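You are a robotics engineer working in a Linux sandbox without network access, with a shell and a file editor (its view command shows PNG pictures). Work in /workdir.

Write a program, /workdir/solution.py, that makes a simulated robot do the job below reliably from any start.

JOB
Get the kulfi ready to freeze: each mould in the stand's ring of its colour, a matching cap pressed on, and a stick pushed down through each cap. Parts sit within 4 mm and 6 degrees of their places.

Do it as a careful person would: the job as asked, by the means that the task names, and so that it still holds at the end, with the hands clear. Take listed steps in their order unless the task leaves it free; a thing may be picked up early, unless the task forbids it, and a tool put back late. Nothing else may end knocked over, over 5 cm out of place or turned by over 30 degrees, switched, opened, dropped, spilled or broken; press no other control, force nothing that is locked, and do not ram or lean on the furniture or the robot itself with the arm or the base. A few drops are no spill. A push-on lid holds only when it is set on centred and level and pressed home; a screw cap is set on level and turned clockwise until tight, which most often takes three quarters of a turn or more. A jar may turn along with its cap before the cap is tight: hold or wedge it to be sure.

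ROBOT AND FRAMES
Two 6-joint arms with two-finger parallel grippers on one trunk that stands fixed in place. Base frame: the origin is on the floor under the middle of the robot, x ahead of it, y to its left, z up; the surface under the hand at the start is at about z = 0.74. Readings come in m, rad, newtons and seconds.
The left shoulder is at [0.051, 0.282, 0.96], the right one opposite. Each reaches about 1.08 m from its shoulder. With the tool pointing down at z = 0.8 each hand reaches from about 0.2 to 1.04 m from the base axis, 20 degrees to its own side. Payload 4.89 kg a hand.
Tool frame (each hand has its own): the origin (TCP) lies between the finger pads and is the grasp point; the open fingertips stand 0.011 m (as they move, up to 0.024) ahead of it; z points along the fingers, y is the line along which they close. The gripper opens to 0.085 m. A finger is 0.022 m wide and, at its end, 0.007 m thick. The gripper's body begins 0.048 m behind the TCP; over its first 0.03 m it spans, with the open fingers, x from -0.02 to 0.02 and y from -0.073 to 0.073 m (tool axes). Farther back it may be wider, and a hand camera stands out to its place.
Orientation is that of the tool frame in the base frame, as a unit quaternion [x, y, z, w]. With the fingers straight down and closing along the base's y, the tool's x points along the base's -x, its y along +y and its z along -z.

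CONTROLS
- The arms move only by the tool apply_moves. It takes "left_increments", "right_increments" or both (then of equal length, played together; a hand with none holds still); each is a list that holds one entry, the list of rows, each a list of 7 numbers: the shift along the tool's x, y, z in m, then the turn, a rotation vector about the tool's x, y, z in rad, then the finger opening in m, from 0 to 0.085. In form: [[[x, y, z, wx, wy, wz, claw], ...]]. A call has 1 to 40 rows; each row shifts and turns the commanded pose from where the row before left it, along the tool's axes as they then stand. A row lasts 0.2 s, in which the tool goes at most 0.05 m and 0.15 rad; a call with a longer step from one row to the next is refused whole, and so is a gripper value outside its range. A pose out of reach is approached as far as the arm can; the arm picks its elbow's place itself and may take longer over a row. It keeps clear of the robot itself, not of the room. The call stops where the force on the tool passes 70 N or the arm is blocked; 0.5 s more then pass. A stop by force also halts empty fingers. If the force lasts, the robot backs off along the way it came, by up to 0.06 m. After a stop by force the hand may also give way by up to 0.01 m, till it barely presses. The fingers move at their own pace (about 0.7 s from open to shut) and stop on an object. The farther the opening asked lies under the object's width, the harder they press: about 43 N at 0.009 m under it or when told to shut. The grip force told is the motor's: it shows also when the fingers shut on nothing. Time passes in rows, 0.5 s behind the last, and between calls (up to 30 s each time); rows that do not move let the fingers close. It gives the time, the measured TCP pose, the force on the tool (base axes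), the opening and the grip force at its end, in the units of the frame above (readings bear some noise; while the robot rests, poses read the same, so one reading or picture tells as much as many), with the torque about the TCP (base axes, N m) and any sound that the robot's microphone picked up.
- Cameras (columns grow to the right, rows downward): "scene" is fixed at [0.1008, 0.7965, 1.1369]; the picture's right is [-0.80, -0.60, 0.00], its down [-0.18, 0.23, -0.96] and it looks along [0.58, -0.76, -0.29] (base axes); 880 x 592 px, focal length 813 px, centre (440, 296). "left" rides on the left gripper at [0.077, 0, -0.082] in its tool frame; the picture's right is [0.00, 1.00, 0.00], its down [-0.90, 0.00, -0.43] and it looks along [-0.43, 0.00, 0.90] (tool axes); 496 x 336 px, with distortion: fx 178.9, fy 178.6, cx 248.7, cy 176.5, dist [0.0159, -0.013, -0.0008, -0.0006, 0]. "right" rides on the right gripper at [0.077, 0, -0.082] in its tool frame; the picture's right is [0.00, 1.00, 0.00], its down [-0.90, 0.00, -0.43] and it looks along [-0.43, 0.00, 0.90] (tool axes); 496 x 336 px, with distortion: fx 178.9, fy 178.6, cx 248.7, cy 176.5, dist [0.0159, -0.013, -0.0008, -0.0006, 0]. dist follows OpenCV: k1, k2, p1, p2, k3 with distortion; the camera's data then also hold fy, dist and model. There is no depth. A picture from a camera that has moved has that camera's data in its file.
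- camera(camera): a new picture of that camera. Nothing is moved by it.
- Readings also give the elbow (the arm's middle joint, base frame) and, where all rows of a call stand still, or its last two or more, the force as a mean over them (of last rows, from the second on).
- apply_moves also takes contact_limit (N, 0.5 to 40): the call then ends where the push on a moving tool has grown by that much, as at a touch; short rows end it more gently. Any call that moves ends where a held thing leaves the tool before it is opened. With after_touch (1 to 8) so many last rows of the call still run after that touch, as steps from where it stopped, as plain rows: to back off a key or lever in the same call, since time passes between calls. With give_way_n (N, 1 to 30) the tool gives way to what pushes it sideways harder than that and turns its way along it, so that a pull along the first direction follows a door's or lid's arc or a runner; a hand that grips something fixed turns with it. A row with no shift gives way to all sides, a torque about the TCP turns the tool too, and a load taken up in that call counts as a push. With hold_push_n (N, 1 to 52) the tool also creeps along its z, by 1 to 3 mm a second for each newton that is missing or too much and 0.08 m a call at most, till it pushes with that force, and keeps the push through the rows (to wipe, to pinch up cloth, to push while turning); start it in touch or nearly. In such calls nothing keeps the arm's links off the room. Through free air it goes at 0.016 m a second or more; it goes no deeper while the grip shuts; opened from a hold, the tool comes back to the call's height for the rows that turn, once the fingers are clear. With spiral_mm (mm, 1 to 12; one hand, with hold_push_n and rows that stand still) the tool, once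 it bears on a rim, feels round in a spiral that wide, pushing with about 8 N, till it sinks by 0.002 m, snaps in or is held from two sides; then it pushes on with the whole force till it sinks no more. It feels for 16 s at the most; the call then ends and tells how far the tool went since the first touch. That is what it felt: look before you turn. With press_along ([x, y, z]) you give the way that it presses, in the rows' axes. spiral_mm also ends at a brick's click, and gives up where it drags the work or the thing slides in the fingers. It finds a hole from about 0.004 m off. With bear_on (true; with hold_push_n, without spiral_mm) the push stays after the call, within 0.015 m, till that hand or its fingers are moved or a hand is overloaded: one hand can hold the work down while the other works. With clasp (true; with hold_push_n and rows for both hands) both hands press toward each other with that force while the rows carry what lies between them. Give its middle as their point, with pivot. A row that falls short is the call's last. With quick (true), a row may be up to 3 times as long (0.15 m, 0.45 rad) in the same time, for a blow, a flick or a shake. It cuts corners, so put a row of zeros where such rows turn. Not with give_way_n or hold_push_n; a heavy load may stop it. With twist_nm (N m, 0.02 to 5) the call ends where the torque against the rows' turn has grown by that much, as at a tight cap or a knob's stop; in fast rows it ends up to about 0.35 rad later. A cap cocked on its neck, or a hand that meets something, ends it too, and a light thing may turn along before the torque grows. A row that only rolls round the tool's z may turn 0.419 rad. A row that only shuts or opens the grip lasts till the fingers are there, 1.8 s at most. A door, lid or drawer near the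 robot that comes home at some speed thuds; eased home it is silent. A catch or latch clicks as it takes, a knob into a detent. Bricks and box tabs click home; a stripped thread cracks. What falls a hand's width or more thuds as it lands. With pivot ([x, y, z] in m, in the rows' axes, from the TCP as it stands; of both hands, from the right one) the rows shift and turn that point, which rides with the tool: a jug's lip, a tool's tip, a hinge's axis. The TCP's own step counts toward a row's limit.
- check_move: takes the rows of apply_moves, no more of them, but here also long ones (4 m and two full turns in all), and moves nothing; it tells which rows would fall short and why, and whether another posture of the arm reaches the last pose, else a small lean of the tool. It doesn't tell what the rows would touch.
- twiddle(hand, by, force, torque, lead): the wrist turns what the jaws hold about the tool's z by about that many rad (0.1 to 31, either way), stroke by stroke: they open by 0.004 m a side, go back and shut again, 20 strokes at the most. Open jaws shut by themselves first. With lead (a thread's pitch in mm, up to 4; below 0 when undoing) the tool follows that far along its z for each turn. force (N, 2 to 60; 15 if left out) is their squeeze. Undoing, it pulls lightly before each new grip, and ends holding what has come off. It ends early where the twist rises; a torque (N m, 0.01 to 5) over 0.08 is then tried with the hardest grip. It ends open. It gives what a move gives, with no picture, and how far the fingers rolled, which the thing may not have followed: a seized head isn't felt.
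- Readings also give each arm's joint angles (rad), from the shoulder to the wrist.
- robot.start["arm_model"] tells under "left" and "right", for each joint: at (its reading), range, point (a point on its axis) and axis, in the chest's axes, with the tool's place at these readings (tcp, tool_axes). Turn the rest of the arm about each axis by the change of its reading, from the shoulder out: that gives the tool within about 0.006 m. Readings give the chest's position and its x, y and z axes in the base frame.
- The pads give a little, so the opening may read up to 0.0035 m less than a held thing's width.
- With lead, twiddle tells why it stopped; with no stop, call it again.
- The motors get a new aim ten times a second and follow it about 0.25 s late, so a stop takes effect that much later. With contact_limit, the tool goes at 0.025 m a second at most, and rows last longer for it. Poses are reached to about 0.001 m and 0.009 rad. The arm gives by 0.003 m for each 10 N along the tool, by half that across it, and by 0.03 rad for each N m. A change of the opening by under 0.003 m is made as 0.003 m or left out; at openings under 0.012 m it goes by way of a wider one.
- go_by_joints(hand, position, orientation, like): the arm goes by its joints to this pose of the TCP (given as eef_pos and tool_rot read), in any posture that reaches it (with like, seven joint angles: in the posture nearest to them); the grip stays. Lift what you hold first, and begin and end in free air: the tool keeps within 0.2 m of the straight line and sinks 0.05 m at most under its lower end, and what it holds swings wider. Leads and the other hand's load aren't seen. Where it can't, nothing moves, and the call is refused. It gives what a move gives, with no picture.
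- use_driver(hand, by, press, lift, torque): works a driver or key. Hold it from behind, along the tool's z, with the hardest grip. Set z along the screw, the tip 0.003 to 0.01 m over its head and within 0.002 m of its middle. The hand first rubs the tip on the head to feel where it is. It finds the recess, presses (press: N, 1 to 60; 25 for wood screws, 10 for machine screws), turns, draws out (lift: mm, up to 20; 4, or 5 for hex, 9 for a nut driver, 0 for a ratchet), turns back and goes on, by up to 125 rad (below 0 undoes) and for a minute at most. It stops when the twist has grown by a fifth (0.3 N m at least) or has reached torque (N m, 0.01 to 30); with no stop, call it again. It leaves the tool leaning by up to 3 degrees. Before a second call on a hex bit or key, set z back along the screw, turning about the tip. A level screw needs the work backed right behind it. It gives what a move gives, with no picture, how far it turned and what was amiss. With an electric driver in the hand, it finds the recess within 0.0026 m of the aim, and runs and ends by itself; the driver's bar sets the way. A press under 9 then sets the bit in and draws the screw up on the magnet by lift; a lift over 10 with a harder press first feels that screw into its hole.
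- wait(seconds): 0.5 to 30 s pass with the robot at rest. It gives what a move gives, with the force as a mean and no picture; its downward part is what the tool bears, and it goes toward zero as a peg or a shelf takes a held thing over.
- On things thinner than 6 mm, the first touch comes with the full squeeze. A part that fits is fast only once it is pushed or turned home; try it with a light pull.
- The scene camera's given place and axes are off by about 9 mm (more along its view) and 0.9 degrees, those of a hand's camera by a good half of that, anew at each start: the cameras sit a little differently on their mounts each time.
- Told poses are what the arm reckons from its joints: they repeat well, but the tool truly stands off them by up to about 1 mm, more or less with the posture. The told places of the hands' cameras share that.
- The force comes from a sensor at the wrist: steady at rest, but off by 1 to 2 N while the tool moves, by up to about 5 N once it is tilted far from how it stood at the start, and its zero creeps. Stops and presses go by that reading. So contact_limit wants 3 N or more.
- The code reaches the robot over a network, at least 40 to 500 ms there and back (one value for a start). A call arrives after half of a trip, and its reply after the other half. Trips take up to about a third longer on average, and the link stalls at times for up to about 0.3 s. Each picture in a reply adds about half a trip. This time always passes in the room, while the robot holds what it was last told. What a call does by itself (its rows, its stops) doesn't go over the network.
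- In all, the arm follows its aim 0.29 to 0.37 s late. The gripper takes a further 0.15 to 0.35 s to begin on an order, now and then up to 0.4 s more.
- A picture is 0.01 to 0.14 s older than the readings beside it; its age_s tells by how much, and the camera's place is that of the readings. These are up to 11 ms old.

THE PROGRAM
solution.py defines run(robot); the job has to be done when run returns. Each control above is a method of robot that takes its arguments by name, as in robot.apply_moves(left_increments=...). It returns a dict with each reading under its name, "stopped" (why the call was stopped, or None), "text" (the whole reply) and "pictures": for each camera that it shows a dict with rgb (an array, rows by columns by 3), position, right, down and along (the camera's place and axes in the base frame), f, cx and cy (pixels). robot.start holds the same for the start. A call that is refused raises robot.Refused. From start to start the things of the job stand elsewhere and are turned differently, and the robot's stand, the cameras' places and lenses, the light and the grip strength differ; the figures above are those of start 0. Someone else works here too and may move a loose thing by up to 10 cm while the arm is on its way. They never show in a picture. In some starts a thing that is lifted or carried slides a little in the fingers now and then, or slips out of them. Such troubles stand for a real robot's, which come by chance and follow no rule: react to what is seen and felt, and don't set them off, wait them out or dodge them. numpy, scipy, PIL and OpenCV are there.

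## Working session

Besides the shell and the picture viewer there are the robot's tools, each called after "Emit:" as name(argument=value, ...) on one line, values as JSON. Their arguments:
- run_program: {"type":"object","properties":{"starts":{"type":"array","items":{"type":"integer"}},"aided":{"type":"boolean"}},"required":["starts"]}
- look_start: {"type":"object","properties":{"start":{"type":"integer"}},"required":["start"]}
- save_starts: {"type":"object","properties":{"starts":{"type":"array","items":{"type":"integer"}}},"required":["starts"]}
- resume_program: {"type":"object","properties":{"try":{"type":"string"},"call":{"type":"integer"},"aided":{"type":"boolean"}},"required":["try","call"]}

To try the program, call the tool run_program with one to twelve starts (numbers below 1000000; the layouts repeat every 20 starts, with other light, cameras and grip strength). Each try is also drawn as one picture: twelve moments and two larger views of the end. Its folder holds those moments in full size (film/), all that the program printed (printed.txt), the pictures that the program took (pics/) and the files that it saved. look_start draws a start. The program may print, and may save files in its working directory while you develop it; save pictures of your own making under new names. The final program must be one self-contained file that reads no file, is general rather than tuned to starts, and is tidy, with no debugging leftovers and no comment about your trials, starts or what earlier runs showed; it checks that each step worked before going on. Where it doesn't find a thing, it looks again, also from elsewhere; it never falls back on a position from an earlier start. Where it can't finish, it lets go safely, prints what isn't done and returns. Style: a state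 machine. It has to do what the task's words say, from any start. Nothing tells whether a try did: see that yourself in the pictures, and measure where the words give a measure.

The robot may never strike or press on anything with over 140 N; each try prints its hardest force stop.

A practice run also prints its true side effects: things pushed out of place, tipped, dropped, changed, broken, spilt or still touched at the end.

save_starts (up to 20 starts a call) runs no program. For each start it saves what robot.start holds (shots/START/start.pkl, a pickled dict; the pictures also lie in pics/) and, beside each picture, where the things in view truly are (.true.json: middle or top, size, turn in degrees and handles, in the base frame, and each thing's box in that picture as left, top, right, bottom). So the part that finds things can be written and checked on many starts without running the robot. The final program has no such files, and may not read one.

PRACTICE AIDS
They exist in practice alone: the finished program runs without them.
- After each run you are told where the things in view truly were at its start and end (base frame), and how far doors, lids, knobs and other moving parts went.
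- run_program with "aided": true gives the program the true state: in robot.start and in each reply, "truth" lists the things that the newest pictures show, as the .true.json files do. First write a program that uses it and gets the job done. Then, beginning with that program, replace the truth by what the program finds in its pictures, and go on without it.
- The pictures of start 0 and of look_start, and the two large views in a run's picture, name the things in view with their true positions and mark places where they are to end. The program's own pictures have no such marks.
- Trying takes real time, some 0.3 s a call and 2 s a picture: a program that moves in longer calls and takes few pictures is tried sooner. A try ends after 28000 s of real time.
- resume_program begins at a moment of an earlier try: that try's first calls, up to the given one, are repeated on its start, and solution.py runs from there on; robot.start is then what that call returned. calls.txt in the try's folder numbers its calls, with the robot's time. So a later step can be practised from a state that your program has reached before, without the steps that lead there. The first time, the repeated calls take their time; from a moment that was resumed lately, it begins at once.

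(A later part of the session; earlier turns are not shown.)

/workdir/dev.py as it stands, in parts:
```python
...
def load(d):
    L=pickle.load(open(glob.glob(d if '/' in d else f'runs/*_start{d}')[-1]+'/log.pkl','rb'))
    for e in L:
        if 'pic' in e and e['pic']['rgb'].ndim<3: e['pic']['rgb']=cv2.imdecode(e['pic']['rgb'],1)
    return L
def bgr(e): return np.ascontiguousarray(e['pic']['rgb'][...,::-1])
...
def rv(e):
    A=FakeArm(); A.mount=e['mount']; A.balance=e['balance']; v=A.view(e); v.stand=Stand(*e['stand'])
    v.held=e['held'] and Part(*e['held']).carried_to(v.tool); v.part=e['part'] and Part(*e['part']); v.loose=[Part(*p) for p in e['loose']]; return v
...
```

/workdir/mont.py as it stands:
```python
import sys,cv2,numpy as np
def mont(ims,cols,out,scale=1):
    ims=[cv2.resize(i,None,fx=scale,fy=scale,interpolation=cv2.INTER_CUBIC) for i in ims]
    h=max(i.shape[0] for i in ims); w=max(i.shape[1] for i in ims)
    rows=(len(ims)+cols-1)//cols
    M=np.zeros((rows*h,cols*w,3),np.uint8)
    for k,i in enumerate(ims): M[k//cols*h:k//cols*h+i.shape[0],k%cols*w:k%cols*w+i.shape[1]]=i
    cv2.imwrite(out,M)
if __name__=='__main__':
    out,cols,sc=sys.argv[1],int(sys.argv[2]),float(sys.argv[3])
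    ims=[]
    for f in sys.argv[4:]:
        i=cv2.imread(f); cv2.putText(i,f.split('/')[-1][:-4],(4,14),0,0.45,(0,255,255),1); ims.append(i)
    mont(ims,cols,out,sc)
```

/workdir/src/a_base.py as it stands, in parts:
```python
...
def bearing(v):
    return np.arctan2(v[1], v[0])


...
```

Emit:
run_program(starts=[0,21,22,25,28,31,33,35,37,38], aided=true)

```text
start 0: the program ran to its end; ended at 1685 s after 880 calls; force stops 0; side effects: none; picture: runs/011_start0/film.png
truly, at the start (base frame, m): round kulfi stand middle [0.58, 0.134, 0.79], turned -89.0 degrees; green kulfi mould middle [0.542, 0.46, 0.795], turned -90.0 degrees; kulfi stick middle [0.69, -0.05, 0.81], turned -90.0 degrees; orange kulfi mould middle [0.627, 0.385, 0.795], turned -90.0 degrees; kulfi stick middle [0.69, -0.086, 0.81], turned -90.0 degrees; pink kulfi mould middle [0.542, 0.31, 0.795], turned -90.0 degrees; kulfi stick middle [0.69, -0.122, 0.81], turned -90.0 degrees; green kulfi mould middle [0.542, 0.385, 0.795], turned -90.0 degrees; kulfi stick middle [0.69, -0.158, 0.81], turned -90.0 degrees; orange kulfi mould middle [0.627, 0.31, 0.795], turned -90.0 degrees; kulfi stick middle [0.69, -0.194, 0.81], turned -90.0 degrees; pink kulfi mould middle [0.627, 0.46, 0.795], turned -90.0 degrees; kulfi stick middle [0.69, -0.23, 0.81], turned -90.0 degrees; green kulfi cap middle [0.514, -0.248, 0.758], turned 156.0 degrees; orange kulfi cap middle [0.589, -0.01, 0.756], turned 72.0 degrees; pink kulfi cap middle [0.527, -0.14, 0.758], turned 90.0 degrees
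truly, at the end (base frame, m): round kulfi stand middle [0.581, 0.135, 0.79], turned -89.0 degrees; green kulfi mould middle [0.579, 0.197, 0.795], turned -74.0 degrees; kulfi stick middle [0.633, 0.167, 0.838], turned -77.0 degrees; orange kulfi mould middle [0.636, 0.106, 0.795], turned -40.0 degrees; kulfi stick middle [0.578, 0.197, 0.838], turned -29.0 degrees; pink kulfi mould middle [0.633, 0.168, 0.795], turned -48.0 degrees; kulfi stick middle [0.58, 0.073, 0.838], turned -38.0 degrees; green kulfi mould middle [0.581, 0.073, 0.795], turned -90.0 degrees; kulfi stick middle [0.69, -0.158, 0.81], turned -81.0 degrees; orange kulfi mould middle [0.527, 0.164, 0.795], turned -79.0 degrees; kulfi stick middle [0.528, 0.101, 0.838], turned -122.0 degrees; pink kulfi mould middle [0.528, 0.101, 0.795], turned 172.0 degrees; kulfi stick middle [0.527, 0.164, 0.838], turned -55.0 degrees; green kulfi cap middle [0.579, 0.197, 0.844], turned -176.0 degrees; orange kulfi cap middle [0.589, -0.011, 0.756], turned 72.0 degrees; pink kulfi cap middle [0.633, 0.168, 0.844], turned 107.0 degrees
slip at [0.632 0.167 0.888]
seat_mould: the part slipped out of the left hand
press_cap: the pink cap did not go over its mould's rim
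grasp: the fingers did not come down round the orange cap as expected
grasp: the fingers did not come down round the orange cap as expected
grasp: the fingers did not come down round the orange cap as expected
grasp: the fingers did not come down round the orange cap as expected
grasp: the fingers did not come down round the orange cap as expected
grasp: the fingers did not come down round the orange cap as expected
grasp: the fingers did not come down round the orange cap as expected
grasp: the fingers did not come down round the orange cap as expected
grasp: the fingers did not come down round the orange cap as expected
grasp: the fingers did not come down round the orange cap as expected
grasp: the fingers did not come down round the orange cap as expected
grasp: the fingers did not come down round the orange cap as expected
slip at [ 0.69  -0.157  1.018]
grasp: the part slipped out of the left hand
Not done: orange ring 6 has no cap; the stick in ring 1 is not seen in its place

start 21: the program ran to its end; ended at 1060 s after 535 calls; force stops 0; side effects: none; picture: runs/011_start21/film.png
truly, at the start (base frame, m): round kulfi stand middle [0.58, 0.239, 0.79], turned -90.0 degrees; green kulfi mould middle [0.542, 0.56, 0.795], turned -90.0 degrees; kulfi stick middle [0.69, 0.05, 0.81], turned -90.0 degrees; orange kulfi mould middle [0.627, 0.485, 0.795], turned -90.0 degrees; kulfi stick middle [0.69, 0.014, 0.81], turned -90.0 degrees; pink kulfi mould middle [0.542, 0.41, 0.795], turned -90.0 degrees; kulfi stick middle [0.69, -0.022, 0.81], turned -90.0 degrees; green kulfi mould middle [0.542, 0.485, 0.795], turned -90.0 degrees; kulfi stick middle [0.69, -0.058, 0.81], turned -90.0 degrees; orange kulfi mould middle [0.627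, 0.41, 0.795], turned -90.0 degrees; kulfi stick middle [0.69, -0.094, 0.81], turned -90.0 degrees; pink kulfi mould middle [0.627, 0.56, 0.795], turned -90.0 degrees; kulfi stick middle [0.69, -0.13, 0.81], turned -90.0 degrees; green kulfi cap middle [0.48, -0.15, 0.755], turned 116.0 degrees; orange kulfi cap middle [0.643, 0.092, 0.755], turned -72.0 degrees; pink kulfi cap middle [0.497, -0.025, 0.758], turned 161.0 degrees
truly, at the end (base frame, m): round kulfi stand middle [0.582, 0.24, 0.79], turned -90.0 degrees; green kulfi mould middle [0.582, 0.301, 0.795], turned -180.0 degrees; kulfi stick middle [0.527, 0.208, 0.838], turned -118.0 degrees; orange kulfi mould middle [0.636, 0.208, 0.795], turned -58.0 degrees; kulfi stick middle [0.527, 0.271, 0.838], turned -113.0 degrees; pink kulfi mould middle [0.528, 0.208, 0.795], turned -96.0 degrees; kulfi stick middle [0.635, 0.273, 0.838], turned -72.0 degrees; green kulfi mould middle [0.582, 0.178, 0.795], turned -167.0 degrees; kulfi stick middle [0.581, 0.177, 0.838], turned -117.0 degrees; orange kulfi mould middle [0.527, 0.271, 0.795], turned -2.0 degrees; kulfi stick middle [0.582, 0.3, 0.838], turned -64.0 degrees; pink kulfi mould middle [0.636, 0.272, 0.795], turned -149.0 degrees; kulfi stick middle [0.636, 0.208, 0.838], turned -127.0 degrees; green kulfi cap middle [0.582, 0.301, 0.844], turned 153.0 degrees; orange kulfi cap middle [0.636, 0.208, 0.844], turned 174.0 degrees; pink kulfi cap middle [0.636, 0.272, 0.844], turned -172.0 degrees
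press_cap: the green cap did not go over its mould's rim
press_cap: the pink cap did not go over its mould's rim
press_cap: the pink cap did not go over its mould's rim
press_cap: the orange cap did not go over its mould's rim
press_cap: the orange cap did not go over its mould's rim
press_cap: the pink cap did not go over its mould's rim
Not done: the stick in ring 6 is not seen in its place

start 22: the program ran to its end; ended at 1031 s after 493 calls; force stops 0; side effects: none; picture: runs/011_start22/film.png
truly, at the start (base frame, m): round kulfi stand middle [0.634, 0.217, 0.79], turned -86.0 degrees; green kulfi mould middle [0.588, 0.566, 0.795], turned -87.0 degrees; kulfi stick middle [0.74, 0.042, 0.81], turned -86.0 degrees; orange kulfi mould middle [0.677, 0.496, 0.795], turned -87.0 degrees; kulfi stick middle [0.743, 0.006, 0.81], turned -86.0 degrees; pink kulfi mould middle [0.596, 0.416, 0.795], turned -87.0 degrees; kulfi stick middle [0.745, -0.029, 0.81], turned -86.0 degrees; green kulfi mould middle [0.592, 0.491, 0.795], turned -87.0 degrees; kulfi stick middle [0.748, -0.065, 0.81], turned -86.0 degrees; orange kulfi mould middle [0.681, 0.421, 0.795], turned -87.0 degrees; kulfi stick middle [0.75, -0.101, 0.81], turned -86.0 degrees; pink kulfi mould middle [0.673, 0.571, 0.795], turned -87.0 degrees; kulfi stick middle [0.753, -0.137, 0.81], turned -86.0 degrees; green kulfi cap middle [0.589, -0.137, 0.758], turned 94.0 degrees; orange kulfi cap middle [0.669, 0.021, 0.758], turned 139.0 degrees; pink kulfi cap middle [0.584, -0.059, 0.758], turned 94.0 degrees
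truly, at the end (base frame, m): round kulfi stand middle [0.634, 0.218, 0.79], turned -86.0 degrees; green kulfi mould middle [0.629, 0.278, 0.795], turned -176.0 degrees; kulfi stick middle [0.58, 0.184, 0.838], turned -116.0 degrees; orange kulfi mould middle [0.689, 0.189, 0.795], turned 128.0 degrees; kulfi stick middle [0.576, 0.244, 0.838], turned -125.0 degrees; pink kulfi mould middle [0.685, 0.253, 0.795], turned -57.0 degrees; kulfi stick middle [0.688, 0.189, 0.838], turned -132.0 degrees; green kulfi mould middle [0.638, 0.156, 0.795], turned -134.0 degrees; kulfi stick middle [0.629, 0.278, 0.838], turned -63.0 degrees; orange kulfi mould middle [0.577, 0.245, 0.795], turned -46.0 degrees; kulfi stick middle [0.637, 0.156, 0.838], turned -126.0 degrees; pink kulfi mould middle [0.581, 0.184, 0.795], turned -140.0 degrees; kulfi stick middle [0.684, 0.253, 0.838], turned -61.0 degrees; green kulfi cap middle [0.629, 0.278, 0.844], turned 127.0 degrees; orange kulfi cap middle [0.689, 0.189, 0.844], turned 77.0 degrees; pink kulfi cap middle [0.685, 0.253, 0.844], turned 124.0 degrees
Not done: the stick in ring 6 is not seen in its place

start 25: the program ran to its end; ended at 1096 s after 533 calls; force stops 0; side effects: none; picture: runs/011_start25/film.png
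truly, at the start (base frame, m): round kulfi stand middle [0.688, 0.147, 0.79], turned -87.0 degrees; green kulfi mould middle [0.634, 0.465, 0.795], turned -86.0 degrees; kulfi stick middle [0.79, -0.05, 0.81], turned -90.0 degrees; orange kulfi mould middle [0.725, 0.397, 0.795], turned -86.0 degrees; kulfi stick middle [0.79, -0.086, 0.81], turned -90.0 degrees; pink kulfi mould middle [0.646, 0.315, 0.795], turned -86.0 degrees; kulfi stick middle [0.79, -0.122, 0.81], turned -90.0 degrees; green kulfi mould middle [0.64, 0.39, 0.795], turned -86.0 degrees; kulfi stick middle [0.79, -0.158, 0.81], turned -90.0 degrees; orange kulfi mould middle [0.73, 0.322, 0.795], turned -86.0 degrees; kulfi stick middle [0.79, -0.194, 0.81], turned -90.0 degrees; pink kulfi mould middle [0.719, 0.471, 0.795], turned -86.0 degrees; kulfi stick middle [0.79, -0.23, 0.81], turned -90.0 degrees; green kulfi cap middle [0.837, -0.173, 0.755], turned 82.0 degrees; orange kulfi cap middle [0.718, -0.007, 0.755], turned 5.0 degrees; pink kulfi cap middle [0.792, 0.0, 0.754], turned 89.0 degrees
truly, at the end (base frame, m): round kulfi stand middle [0.689, 0.147, 0.79], turned -87.0 degrees; green kulfi mould middle [0.685, 0.208, 0.795], turned -94.0 degrees; kulfi stick middle [0.74, 0.182, 0.838], turned -61.0 degrees; orange kulfi mould middle [0.632, 0.174, 0.795], turned -59.0 degrees; kulfi stick middle [0.631, 0.174, 0.838], turned -129.0 degrees; pink kulfi mould middle [0.74, 0.181, 0.795], turned -49.0 degrees; kulfi stick middle [0.636, 0.112, 0.838], turned -130.0 degrees; green kulfi mould middle [0.694, 0.085, 0.795], turned -50.0 degrees; kulfi stick middle [0.742, 0.12, 0.838], turned -72.0 degrees; orange kulfi mould middle [0.743, 0.119, 0.795], turned -131.0 degrees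; kulfi stick middle [0.693, 0.085, 0.838], turned -128.0 degrees; pink kulfi mould middle [0.637, 0.113, 0.795], turned -177.0 degrees; kulfi stick middle [0.69, -0.021, 0.751], turned -149.0 degrees; green kulfi cap middle [0.685, 0.208, 0.844], turned -18.0 degrees; orange kulfi cap middle [0.743, 0.119, 0.844], turned -90.0 degrees; pink kulfi cap middle [0.74, 0.181, 0.844], turned 177.0 degrees
press_cap: the orange cap did not go over its mould's rim
press_cap: the orange cap did not go over its mould's rim
press_cap: the green cap did not go over its mould's rim
carry: the ring is no longer within the right hand's reach
slip at [ 0.712 -0.035  1.032]
carry: the part slipped out of the right hand
Not done: the stick in ring 1 is not seen in its place

start 28: the program ran to its end; ended at 1219 s after 616 calls; force stops 1, the hardest at 70 N; side effects: none; picture: runs/011_start28/film.png
truly, at the start (base frame, m): round kulfi stand middle [0.617, 0.224, 0.79], turned -86.0 degrees; green kulfi mould middle [0.589, 0.568, 0.795], turned -90.0 degrees; kulfi stick middle [0.764, 0.049, 0.81], turned -92.0 degrees; orange kulfi mould middle [0.674, 0.494, 0.795], turned -90.0 degrees; kulfi stick middle [0.763, 0.013, 0.81], turned -92.0 degrees; pink kulfi mould middle [0.59, 0.418, 0.795], turned -90.0 degrees; kulfi stick middle [0.762, -0.023, 0.81], turned -92.0 degrees; green kulfi mould middle [0.589, 0.493, 0.795], turned -90.0 degrees; kulfi stick middle [0.762, -0.059, 0.81], turned -92.0 degrees; orange kulfi mould middle [0.675, 0.419, 0.795], turned -90.0 degrees; kulfi stick middle [0.761, -0.095, 0.81], turned -92.0 degrees; pink kulfi mould middle [0.674, 0.569, 0.795], turned -90.0 degrees; kulfi stick middle [0.76, -0.131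, 0.81], turned -92.0 degrees; green kulfi cap middle [0.571, -0.157, 0.756], turned 139.0 degrees; orange kulfi cap middle [0.681, 0.039, 0.758], turned 88.0 degrees; pink kulfi cap middle [0.563, -0.036, 0.758], turned 58.0 degrees
truly, at the end (base frame, m): round kulfi stand middle [0.621, 0.227, 0.79], turned -89.0 degrees; green kulfi mould middle [0.62, 0.288, 0.795], turned 177.0 degrees; kulfi stick middle [0.566, 0.255, 0.838], turned -117.0 degrees; orange kulfi mould middle [0.675, 0.195, 0.795], turned 180.0 degrees; kulfi stick middle [0.62, 0.288, 0.838], turned -86.0 degrees; pink kulfi mould middle [0.568, 0.195, 0.795], turned -101.0 degrees; kulfi stick middle [0.62, 0.164, 0.838], turned -120.0 degrees; green kulfi mould middle [0.62, 0.164, 0.795], turned 176.0 degrees; kulfi stick middle [0.567, 0.196, 0.838], turned -113.0 degrees; orange kulfi mould middle [0.566, 0.256, 0.795], turned -6.0 degrees; kulfi stick middle [0.675, 0.195, 0.839], turned -131.0 degrees; pink kulfi mould middle [0.675, 0.258, 0.795], turned -154.0 degrees; kulfi stick middle [0.675, 0.258, 0.838], turned -66.0 degrees; green kulfi cap middle [0.62, 0.164, 0.844], turned 66.0 degrees; orange kulfi cap middle [0.566, 0.256, 0.844], turned -163.0 degrees; pink kulfi cap middle [0.568, 0.195, 0.844], turned 159.0 degrees
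press_cap: the orange cap did not go over its mould's rim
press_cap: the orange cap did not go over its mould's rim
press_cap: the pink cap did not go over its mould's rim
press_cap: the pink cap did not go over its mould's rim
press_cap: the green cap did not go over its mould's rim
press_cap: the green cap did not go over its mould's rim
carry: the orange cap is no longer in the hand
check: the orange cap is not seen in its ring
press_cap: the pink cap did not go over its mould's rim
press_cap: the green cap did not go over its mould's rim
press_cap: the orange cap did not go over its mould's rim
press_cap: the orange cap did not go over its mould's rim
Not done: the stick in ring 6 is not seen in its place

start 31: the program ran to its end; ended at 1059 s after 517 calls; force stops 0; side effects: none; picture: runs/011_start31/film.png
truly, at the start (base frame, m): round kulfi stand middle [0.715, 0.308, 0.79], turned -92.0 degrees; green kulfi mould middle [0.694, 0.615, 0.795], turned -88.0 degrees; kulfi stick middle [0.84, 0.1, 0.81], turned -90.0 degrees; orange kulfi mould middle [0.783, 0.544, 0.795], turned -88.0 degrees; kulfi stick middle [0.84, 0.064, 0.81], turned -90.0 degrees; pink kulfi mould middle [0.701, 0.465, 0.795], turned -88.0 degrees; kulfi stick middle [0.84, 0.028, 0.81], turned -90.0 degrees; green kulfi mould middle [0.698, 0.54, 0.795], turned -88.0 degrees; kulfi stick middle [0.84, -0.008, 0.81], turned -90.0 degrees; orange kulfi mould middle [0.786, 0.469, 0.795], turned -88.0 degrees; kulfi stick middle [0.84, -0.044, 0.81], turned -90.0 degrees; pink kulfi mould middle [0.779, 0.619, 0.795], turned -88.0 degrees; kulfi stick middle [0.84, -0.08, 0.81], turned -90.0 degrees; green kulfi cap middle [0.664, -0.081, 0.758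], turned 102.0 degrees; orange kulfi cap middle [0.762, 0.125, 0.758], turned 26.0 degrees; pink kulfi cap middle [0.677, 0.01, 0.758], turned 90.0 degrees
truly, at the end (base frame, m): round kulfi stand middle [0.716, 0.308, 0.79], turned -92.0 degrees; green kulfi mould middle [0.717, 0.37, 0.795], turned -155.0 degrees; kulfi stick middle [0.716, 0.37, 0.838], turned -12.0 degrees; orange kulfi mould middle [0.663, 0.342, 0.795], turned -90.0 degrees; kulfi stick middle [0.766, 0.276, 0.838], turned -32.0 degrees; pink kulfi mould middle [0.77, 0.337, 0.795], turned -145.0 degrees; kulfi stick middle [0.77, 0.338, 0.838], turned -70.0 degrees; green kulfi mould middle [0.714, 0.246, 0.795], turned -173.0 degrees; kulfi stick middle [0.66, 0.278, 0.838], turned -128.0 degrees; orange kulfi mould middle [0.767, 0.276, 0.795], turned -45.0 degrees; kulfi stick middle [0.713, 0.247, 0.838], turned -130.0 degrees; pink kulfi mould middle [0.661, 0.278, 0.795], turned -146.0 degrees; kulfi stick middle [0.663, 0.343, 0.838], turned -47.0 degrees; green kulfi cap middle [0.714, 0.246, 0.844], turned 129.0 degrees; orange kulfi cap middle [0.663, 0.342, 0.844], turned 47.0 degrees; pink kulfi cap middle [0.77, 0.337, 0.844], turned 112.0 degrees
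press_cap: the orange cap did not go over its mould's rim
press_cap: the orange cap did not go over its mould's rim
press_cap: the pink cap did not go over its mould's rim
press_cap: the pink cap did not go over its mould's rim
Not done: the stick in ring 6 is not seen in its place

start 33: the program ran to its end; ended at 1058 s after 510 calls; force stops 0; side effects: none; picture: runs/011_start33/film.png
truly, at the start (base frame, m): round kulfi stand middle [0.601, 0.155, 0.79], turned -97.0 degrees; green kulfi mould middle [0.592, 0.51, 0.795], turned -90.0 degrees; kulfi stick middle [0.739, -0.004, 0.81], turned -90.0 degrees; orange kulfi mould middle [0.677, 0.435, 0.795], turned -90.0 degrees; kulfi stick middle [0.739, -0.04, 0.81], turned -90.0 degrees; pink kulfi mould middle [0.592, 0.36, 0.795], turned -90.0 degrees; kulfi stick middle [0.739, -0.076, 0.81], turned -90.0 degrees; green kulfi mould middle [0.592, 0.435, 0.795], turned -90.0 degrees; kulfi stick middle [0.739, -0.112, 0.81], turned -90.0 degrees; orange kulfi mould middle [0.677, 0.36, 0.795], turned -90.0 degrees; kulfi stick middle [0.739, -0.148, 0.81], turned -90.0 degrees; pink kulfi mould middle [0.677, 0.51, 0.795], turned -90.0 degrees; kulfi stick middle [0.739, -0.184, 0.81], turned -90.0 degrees; green kulfi cap middle [0.563, -0.171, 0.758], turned 30.0 degrees; orange kulfi cap middle [0.641, -0.004, 0.758], turned 109.0 degrees; pink kulfi cap middle [0.531, -0.09, 0.757], turned -77.0 degrees
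truly, at the end (base frame, m): round kulfi stand middle [0.602, 0.156, 0.79], turned -97.0 degrees; green kulfi mould middle [0.593, 0.095, 0.795], turned -177.0 degrees; kulfi stick middle [0.659, 0.18, 0.838], turned -36.0 degrees; orange kulfi mould middle [0.651, 0.119, 0.795], turned -59.0 degrees; kulfi stick middle [0.651, 0.119, 0.838], turned -38.0 degrees; pink kulfi mould middle [0.659, 0.18, 0.795], turned -61.0 degrees; kulfi stick middle [0.608, 0.218, 0.838], turned -30.0 degrees; green kulfi mould middle [0.608, 0.218, 0.795], turned -141.0 degrees; kulfi stick middle [0.593, 0.096, 0.838], turned -54.0 degrees; orange kulfi mould middle [0.552, 0.193, 0.795], turned -4.0 degrees; kulfi stick middle [0.546, 0.132, 0.838], turned -36.0 degrees; pink kulfi mould middle [0.545, 0.132, 0.795], turned -158.0 degrees; kulfi stick middle [0.552, 0.193, 0.838], turned -74.0 degrees; green kulfi cap middle [0.593, 0.095, 0.844], turned 48.0 degrees; orange kulfi cap middle [0.552, 0.193, 0.844], turned 119.0 degrees; pink kulfi cap middle [0.659, 0.18, 0.844], turned -67.0 degrees
press_cap: the green cap did not go over its mould's rim
press_cap: the orange cap did not go over its mould's rim
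push_stick: the stick missed the hole in the cap
Not done: the stick in ring 6 is not seen in its place

start 35: the program ran to its end; ended at 1400 s after 640 calls; force stops 0; side effects: none; picture: runs/011_start35/film.png
truly, at the start (base frame, m): round kulfi stand middle [0.611, 0.179, 0.79], turned -107.0 degrees; green kulfi mould middle [0.592, 0.51, 0.795], turned -90.0 degrees; kulfi stick middle [0.751, 0.001, 0.81], turned -89.0 degrees; orange kulfi mould middle [0.677, 0.435, 0.795], turned -90.0 degrees; kulfi stick middle [0.751, -0.035, 0.81], turned -89.0 degrees; pink kulfi mould middle [0.592, 0.36, 0.795], turned -90.0 degrees; kulfi stick middle [0.752, -0.071, 0.81], turned -89.0 degrees; green kulfi mould middle [0.592, 0.435, 0.795], turned -90.0 degrees; kulfi stick middle [0.752, -0.107, 0.81], turned -89.0 degrees; orange kulfi mould middle [0.677, 0.36, 0.795], turned -90.0 degrees; kulfi stick middle [0.753, -0.143, 0.81], turned -89.0 degrees; pink kulfi mould middle [0.677, 0.51, 0.795], turned -90.0 degrees; kulfi stick middle [0.753, -0.179, 0.81], turned -89.0 degrees; green kulfi cap middle [0.565, -0.215, 0.756], turned 95.0 degrees; orange kulfi cap middle [0.695, 0.011, 0.758], turned 152.0 degrees; pink kulfi cap middle [0.554, -0.083, 0.758], turned -122.0 degrees
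truly, at the end (base frame, m): round kulfi stand middle [0.612, 0.179, 0.79], turned -107.0 degrees; green kulfi mould middle [0.594, 0.119, 0.795], turned 171.0 degrees; kulfi stick middle [0.673, 0.193, 0.838], turned -34.0 degrees; orange kulfi mould middle [0.654, 0.134, 0.795], turned -57.0 degrees; kulfi stick middle [0.655, 0.134, 0.838], turned -21.0 degrees; pink kulfi mould middle [0.672, 0.193, 0.795], turned -75.0 degrees; kulfi stick middle [0.568, 0.225, 0.838], turned -45.0 degrees; green kulfi mould middle [0.629, 0.238, 0.795], turned -154.0 degrees; kulfi stick middle [0.594, 0.119, 0.838], turned -51.0 degrees; orange kulfi mould middle [0.568, 0.225, 0.795], turned -16.0 degrees; kulfi stick middle [0.629, 0.239, 0.838], turned -27.0 degrees; pink kulfi mould middle [0.552, 0.166, 0.795], turned -156.0 degrees; kulfi stick middle [0.553, 0.166, 0.838], turned -59.0 degrees; green kulfi cap middle [0.629, 0.238, 0.844], turned 116.0 degrees; orange kulfi cap middle [0.654, 0.134, 0.844], turned 157.0 degrees; pink kulfi cap middle [0.552, 0.166, 0.844], turned -62.0 degrees
press_cap: the pink cap did not go over its mould's rim
press_cap: the pink cap did not go over its mould's rim
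grasp: the fingers did not come down round the orange cap as expected
slip at [ 0.578 -0.142  0.925]
carry: the part slipped out of the right hand
check: the green cap is not seen in its ring
grasp: the fingers did not come down round the orange cap as expected
press_cap: the orange cap did not go over its mould's rim
press_cap: the orange cap did not go over its mould's rim
push_stick: the stick missed the hole in the cap
Not done: the stick in ring 6 is not seen in its place

start 37: the program ran to its end; ended at 1175 s after 537 calls; force stops 0; side effects: none; picture: runs/011_start37/film.png
truly, at the start (base frame, m): round kulfi stand middle [0.654, 0.219, 0.79], turned -99.0 degrees; green kulfi mould middle [0.642, 0.56, 0.795], turned -90.0 degrees; kulfi stick middle [0.797, 0.05, 0.81], turned -87.0 degrees; orange kulfi mould middle [0.727, 0.485, 0.795], turned -90.0 degrees; kulfi stick middle [0.798, 0.014, 0.81], turned -87.0 degrees; pink kulfi mould middle [0.642, 0.41, 0.795], turned -90.0 degrees; kulfi stick middle [0.8, -0.022, 0.81], turned -87.0 degrees; green kulfi mould middle [0.642, 0.485, 0.795], turned -90.0 degrees; kulfi stick middle [0.802, -0.058, 0.81], turned -87.0 degrees; orange kulfi mould middle [0.727, 0.41, 0.795], turned -90.0 degrees; kulfi stick middle [0.804, -0.094, 0.81], turned -87.0 degrees; pink kulfi mould middle [0.727, 0.56, 0.795], turned -90.0 degrees; kulfi stick middle [0.806, -0.13, 0.81], turned -87.0 degrees; green kulfi cap middle [0.641, -0.172, 0.757], turned 77.0 degrees; orange kulfi cap middle [0.739, 0.059, 0.758], turned -80.0 degrees; pink kulfi cap middle [0.625, -0.041, 0.758], turned -165.0 degrees
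truly, at the end (base frame, m): round kulfi stand middle [0.655, 0.219, 0.79], turned -99.0 degrees; green kulfi mould middle [0.645, 0.157, 0.795], turned 173.0 degrees; kulfi stick middle [0.663, 0.279, 0.838], turned -85.0 degrees; orange kulfi mould middle [0.605, 0.257, 0.795], turned 144.0 degrees; kulfi stick middle [0.712, 0.241, 0.838], turned -131.0 degrees; pink kulfi mould middle [0.712, 0.241, 0.795], turned -57.0 degrees; kulfi stick middle [0.605, 0.257, 0.838], turned -125.0 degrees; green kulfi mould middle [0.664, 0.279, 0.795], turned -132.0 degrees; kulfi stick middle [0.702, 0.179, 0.838], turned -70.0 degrees; orange kulfi mould middle [0.703, 0.18, 0.795], turned -50.0 degrees; kulfi stick middle [0.596, 0.195, 0.838], turned -122.0 degrees; pink kulfi mould middle [0.596, 0.195, 0.795], turned -153.0 degrees; kulfi stick middle [0.652, 0.107, 0.743], turned -115.0 degrees; green kulfi cap middle [0.645, 0.157, 0.844], turned -6.0 degrees; orange kulfi cap middle [0.703, 0.18, 0.844], turned -150.0 degrees; pink kulfi cap middle [0.712, 0.241, 0.844], turned -135.0 degrees
slip at [0.642 0.485 0.922]
grasp: the part slipped out of the left hand
press_cap: the pink cap did not go over its mould's rim
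press_cap: the pink cap did not go over its mould's rim
slip at [0.675 0.109 1.034]
carry: the part slipped out of the right hand
Not done: the stick in ring 5 is not seen in its place; the stick in ring 6 is not seen in its place

start 38: the program ran to its end; ended at 1197 s after 569 calls; force stops 0; side effects: none; picture: runs/011_start38/film.png
truly, at the start (base frame, m): round kulfi stand middle [0.598, 0.186, 0.79], turned -104.0 degrees; green kulfi mould middle [0.591, 0.51, 0.795], turned -89.0 degrees; kulfi stick middle [0.74, 0.0, 0.81], turned -90.0 degrees; orange kulfi mould middle [0.677, 0.436, 0.795], turned -89.0 degrees; kulfi stick middle [0.74, -0.036, 0.81], turned -90.0 degrees; pink kulfi mould middle [0.593, 0.36, 0.795], turned -89.0 degrees; kulfi stick middle [0.74, -0.072, 0.81], turned -90.0 degrees; green kulfi mould middle [0.592, 0.435, 0.795], turned -89.0 degrees; kulfi stick middle [0.74, -0.108, 0.81], turned -90.0 degrees; orange kulfi mould middle [0.678, 0.361, 0.795], turned -89.0 degrees; kulfi stick middle [0.74, -0.144, 0.81], turned -90.0 degrees; pink kulfi mould middle [0.676, 0.511, 0.795], turned -89.0 degrees; kulfi stick middle [0.74, -0.18, 0.81], turned -90.0 degrees; green kulfi cap middle [0.581, -0.214, 0.757], turned -140.0 degrees; orange kulfi cap middle [0.655, 0.007, 0.758], turned -85.0 degrees; pink kulfi cap middle [0.577, -0.09, 0.758], turned 90.0 degrees
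truly, at the end (base frame, m): round kulfi stand middle [0.599, 0.187, 0.79], turned -103.0 degrees; green kulfi mould middle [0.612, 0.247, 0.795], turned -160.0 degrees; kulfi stick middle [0.656, 0.205, 0.838], turned -76.0 degrees; orange kulfi mould middle [0.644, 0.145, 0.795], turned -9.0 degrees; kulfi stick middle [0.552, 0.228, 0.838], turned -109.0 degrees; pink kulfi mould middle [0.539, 0.17, 0.795], turned -65.0 degrees; kulfi stick middle [0.644, 0.144, 0.838], turned -73.0 degrees; green kulfi mould middle [0.585, 0.127, 0.795], turned -104.0 degrees; kulfi stick middle [0.539, 0.17, 0.838], turned -124.0 degrees; orange kulfi mould middle [0.553, 0.229, 0.795], turned -46.0 degrees; kulfi stick middle [0.585, 0.126, 0.838], turned -126.0 degrees; pink kulfi mould middle [0.657, 0.205, 0.795], turned -148.0 degrees; kulfi stick middle [0.611, 0.246, 0.838], turned -60.0 degrees; green kulfi cap middle [0.585, 0.127, 0.844], turned -157.0 degrees; orange kulfi cap middle [0.553, 0.229, 0.844], turned -33.0 degrees; pink kulfi cap middle [0.657, 0.205, 0.844], turned 111.0 degrees
press_cap: the pink cap did not go over its mould's rim
slip at [ 0.584 -0.228  0.874]
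grasp: the part slipped out of the right hand
slip at [ 0.741 -0.035  0.955]
grasp: the part slipped out of the left hand
push_stick: the stick missed the hole in the cap
Not done: the stick in ring 6 is not seen in its place
```

```bash
cd /workdir; tail -qn1 runs/011_*/log.txt | awk '{printf "%s ", $2}'; echo; awk '/^CARRY/{buf=""} {buf=buf"\n"$0} /did not go over/{print buf; n++; if(n>=3) exit}' runs/011_start21/log.txt | grep -v "look\|^$" | cut -c1-150;  grep -A14 "spiral" runs/011_start21/log.txt | head -7 | cut -c1-420; grep -B22 -A3 "70" runs/011_start28/log.txt | grep -B8 -A3 "send.*force\|send.*N " | cut -c1-330 | head -30
```

```text
2217 1573 1455 1563 1923 1615 1668 2007 1797 1769 
CARRY t 443.1 call 224
    fit_stand sup 0.92/207 [0.5803 0.2388 0.8183] d [0.1 -0.5 0.1] 0.0
    fit_part 1 green cap sup 0.73/45 [0.6251 0.2172 0.9012] d [-0.9 0.1 -0.2] tilt 0.8 
    measure_held [1.6 -0.3 24.2] [1.8 -0.4 36.7] w 0.0148 
PRESS_CAP t 446.2 call 226
    feel False [0.5835 0.1767 0.8914] left [1.6 0.2 -0.1] F [0.6 0.3 1. ]
    trimmed [-1.5 -0.3 0.0]
    feel False [0.5825 0.176  0.8853] left [2.0 -0.2 -0.2] F [-0.2 -0.1 -0.1]
    feel True [0.5824 0.1763 0.8824] left [1.9 0.1 16.4] F [-0.2  0.   0.2]
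!! Setback("the green cap did not go over its mould's rim")
CARRY t 502.8 call 256
    fit_stand sup 0.97/201 [0.5804 0.239  0.8185] d [-0.7 -0.1 -0.0] 0.0
    fit_part 1 pink cap sup 0.86/43 [0.5494 0.2795 0.9023] d [-0.5 -0.2 0.7] tilt 0.3 
    measure_held [-0.5 0.5 23.3] [-0.4 0.6 35.8] w 0.0148 
PRESS_CAP t 507.4 call 258
    feel False [0.5284 0.2083 0.8906] left [0.6 1.0 -0.2] F [ 0.  -0.2  0.7]
    trimmed [-0.6 -0.9 0.0]
    feel False [0.5279 0.2075 0.8844] left [0.7 1.0 -0.4] F [-0.2  0.3  0.3]
    feel True [0.5276 0.2078 0.882 ] left [0.4 1.3 16.7] F [-0.4 -0.1  0.4]
!! Setback("the pink cap did not go over its mould's rim")
CARRY t 516.5 call 263
    fit_stand sup 0.97/202 [0.5804 0.2389 0.8184] d [-0.0 -0.1 -0.0] 0.0
    fit_part 1 pink cap sup 0.91/46 [0.5491 0.279  0.9019] d [0.0 -0.6 0.1] tilt 1.2 
    measure_held [-0.0 0.9 23.2] [0.3 0.9 35.7] w 0.0148 
PRESS_CAP t 518.3 call 265
    feel False [0.5286 0.2084 0.8898] left [0.7 1.1 -0.8] F [ 0.2 -0.1  0.2]
    trimmed [-0.8 -1.0 0.0]
    feel False [0.5285 0.2076 0.8841] left [1.4 1.3 -0.5] F [0.2 0.  0.3]
    feel True [0.5281 0.2076 0.8815] left [1.0 1.3 16.4] F [-0.1 -0.1  1.1]
!! Setback("the pink cap did not go over its mould's rim")
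    spiral [0.531  0.2077 0.8727] [ 0.1 -0.4  1.9] 1.571]|the right tool went since the first touch: [0.0029, 0.0005, -0.0089]|chest position: [-0.0, -0.0, 0.96]|chest axes: [[1.0, 0.0, 0.0], [0.0, 1.0, 0.0], [0.0, 0.0, 1.0]]|stopped in row 3 (right hand): it sank and bears again, or is held from two sides; the commanded pose is now the measured one
    send None None [0.5312 0.2079 0.8725] [-2.  -2.3 16.1]
    send snap None [0.5309 0.2078 0.8716] [-4.8 -4.6 22.2]
    grip 0.028 0.0278 0.1
CHECK t 550.9 call 282
  look 69 right [0.5273 0.2078 0.92  ]
    fit_stand sup 0.91/161 [0.5819 0.2404 0.8185] d [1.4 1.3 0.1] -0.3
  look 73 right [0.6173 0.0173 0.9195]
    feel False [0.5551 0.0808 0.8247] left [1.1 -0.1 -0.4] F [-0.4  0.5  0.5]
  look 74 right [0.5551 0.0808 0.8247]
    fit_part 2 orange cap sup 0.93/154 [0.5597 0.0753 0.756 ] d [-0.2 -0.3 -0.9] tilt 12.8 
    fit_part 1 orange cap sup 0.87/76 [0.5597 0.0752 0.7559] d [-0.0 -0.1 -0.1] tilt 12.8 
GRASP t 609.7 call 313
    trimmed [-0.1 -0.2 0.0]
    feel True [0.5558 0.0789 0.7808] left [-0.8 1.6 8.3] F [-0.6  0.8  1.1]
    send None stopped in row 1 (right hand): the force on the tool passed its limit at 70 N (the readings are from after the stop); the commanded pose is now the measured one [0.5554 0.0789 0.7813] [-1.   0.4  0.6]
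    grip 0.004 0.0148 35.3
CARRY t 621.7 call 320
  look 75 right [0.6634 0.1978 0.925 ]
```

```bash
cd /workdir; for s in 0 35; do grep -B12 -m2 "did not come down" runs/011_start$s/log.txt | grep "fit_part 2\|feel\|choose" | cut -c1-160; done
```

```text
    choose right orange cap ring 5 lean 0 None
    feel False [ 0.5886 -0.0006  0.8247] left [-0.3 -1.2 0.0] F [-0.5  0.1  1.2]
    fit_part 2 orange cap sup 0.94/148 [ 0.5889 -0.0101  0.7574] d [0.3 -0.0 0.4] tilt 14.7 err [-0.2 0.3 -1.0] ttilt 15
    feel True [ 0.5888 -0.0025  0.7862] left [-1.0 2.1 12.4] F [ 0.3 -0.3  2.8]
    choose right orange cap ring 5 lean 0 None
    feel False [ 0.5904 -0.0005  0.8232] left [0.4 -0.2 -0.9] F [-0.7  0.5  1.4]
    fit_part 2 orange cap sup 0.91/149 [ 0.5891 -0.0103  0.7573] d [0.1 -0.3 1.1] tilt 14.7 err [0.0 0.1 -1.1] ttilt 15
    feel True [ 0.5893 -0.0021  0.7864] left [0.9 4.0 12.6] F [-0.5 -0.3  2. ]
    choose right orange cap ring 5 lean 0 None
    feel False [0.6972 0.0129 0.8289] left [1.6 1.2 0.5] F [-0.4 -0.3  0.6]
    fit_part 2 orange cap sup 0.93/155 [0.6946 0.0116 0.7601] d [-0.1 -0.4 0.7] tilt 1.8 err [-0.5 0.6 -0.4] ttilt 0
    feel True [0.6963 0.0113 0.7906] left [1.3 0.2 13.5] F [ 0.8 -0.3  0.9]
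    choose right orange cap ring 5 lean 0 None
    feel False [0.6969 0.0123 0.8295] left [0.6 0.2 1.2] F [ 1.  -0.1  0.6]
    fit_part 2 orange cap sup 0.90/154 [0.6949 0.0117 0.7602] d [-0.5 -0.4 0.9] tilt 1.4 err [-0.2 0.7 -0.3] ttilt 0
    feel True [0.6958 0.0109 0.7904] left [0.9 -1.0 13.2] F [ 0.9 -0.4  0.6]
```

```bash
cd /workdir; cat >> dev.py <<'E'
def alljob():
    g=globals(); exec(open('/workdir/src/c_arm.py').read()+open('/workdir/src/d_job.py').read(),g)
def lines(d): return open(d+'/log.txt').read().split('\n')
def vecs(l):
    import re; return [np.array(x.split(),float) for x in re.findall(r'\[([^\]]*)\]',l)]
E
cat > t8.py <<'E'
from dev import *
alljob(); ims=[]
for s in (0,35,28):
    d=f'runs/011_start{s}'; L=load(d); T=lines(d)
    n=next(i for i,l in enumerate(T) if ('did not come down' if s!=28 else 'passed its limit') in l); i=[int(l.split()[1]) for l in T[:n] if l.startswith('  look')][-1]
    v=rv(L[i]); print(s,i,v.tool.p,np.degrees(bearing(v.tool.r.apply([-1,0,0]))),np.degrees(bearing(v.tool.r.apply([1,0,0]))),v.gap, sum(p.kind==2 for p in v.loose))
    ims+= [bgr(L[i-1]),bgr(L[i])]
mont(ims,2,'pics/a.png')
E
python3 t8.py
```

```text
0 78 [ 0.5886 -0.0006  0.8247] 82.72152924730612 -97.27847075269389 0.028 6
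35 70 [0.6972 0.0129 0.8289] 4.474621688961585 -175.52537831103842 0.0282 6
28 74 [0.5551 0.0808 0.8247] 44.782249867314654 -135.21775013268535 0.0279 6
```

View /workdir/pics/a.png

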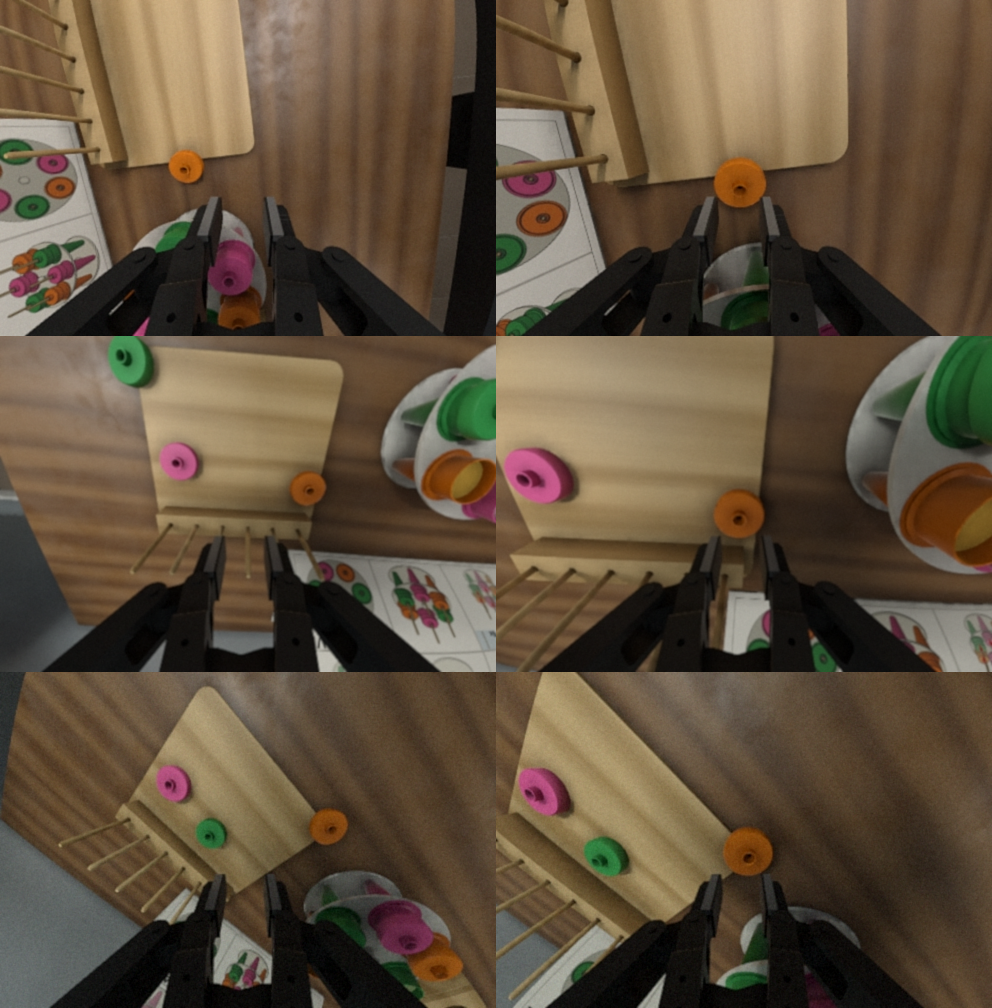

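```bash
cd /workdir; ls runs/011_start0/film runs/011_start35/film | tr '\n' ' '; grep -n "^GRASP" runs/011_start0/log.txt | sed -n 10,24p | tr '\n' ' '; python3 - <<'E'
import cv2,glob
from mont import mont
F=sorted(glob.glob('runs/011_start0/film/*'))
ims=[cv2.imread(f) for f in F[:12]]; print(ims[0].shape)
mont([cv2.convertScaleAbs(i[0:400,250:750],alpha=1.8,beta=10) for i in ims[4:10]],3,'pics/a.png',0.9)
E
```

```text
runs/011_start0/film: 00_0s.png 01_49s.png 02_96s.png 03_165s.png 04_258s.png 05_376s.png 06_583s.png 07_757s.png 08_943s.png 09_1178s.png 10_1379s.png 11_1685s.png  runs/011_start35/film: 00_0s.png 01_39s.png 02_89s.png 03_147s.png 04_210s.png 05_302s.png 06_480s.png 07_671s.png 08_830s.png 09_976s.png 10_1199s.png 11_1400s.png 305:GRASP t 524 call 267 345:GRASP t 580.1 call 297 375:GRASP t 630 call 324 403:GRASP t 689.8 call 355 431:GRASP t 750.9 call 388 459:GRASP t 814.2 call 423 487:GRASP t 876.2 call 457 515:GRASP t 938.4 call 491 543:GRASP t 997.6 call 522 571:GRASP t 1059 call 555 599:GRASP t 1124 call 591 627:GRASP t 1188 call 627 655:GRASP t 1252 call 662 683:GRASP t 1318 call 698 720:GRASP t 1408 call 750 (400, 640, 3)
```

View /workdir/pics/a.png

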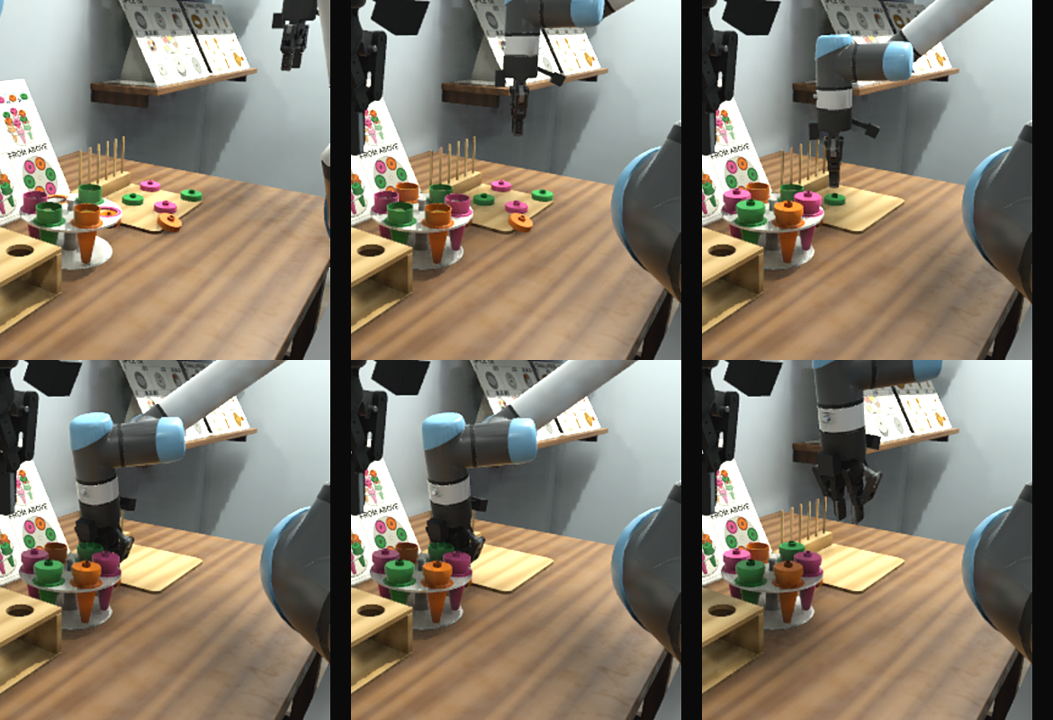

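```bash
cd /workdir; python3 - <<'E'
import cv2,glob,numpy as np
from mont import mont
a=cv2.imread('runs/011_start0/film/05_376s.png')[0:170,370:490]
ims=[cv2.resize(cv2.convertScaleAbs(a,alpha=2.6),None,fx=4,fy=4,interpolation=cv2.INTER_CUBIC)]
a=cv2.imread('runs/011_start0/film/06_583s.png')[60:230,390:510]
ims+=[cv2.resize(cv2.convertScaleAbs(a,alpha=2.6),None,fx=4,fy=4,interpolation=cv2.INTER_CUBIC)]
a=cv2.imread('runs/011_start0/film/01_49s.png')[0:226,250:410]
ims+=[cv2.resize(cv2.convertScaleAbs(a,alpha=2.6),None,fx=3,fy=3,interpolation=cv2.INTER_CUBIC)]
mont(ims,3,'pics/a.png')
E
```

```text
(no output)
```

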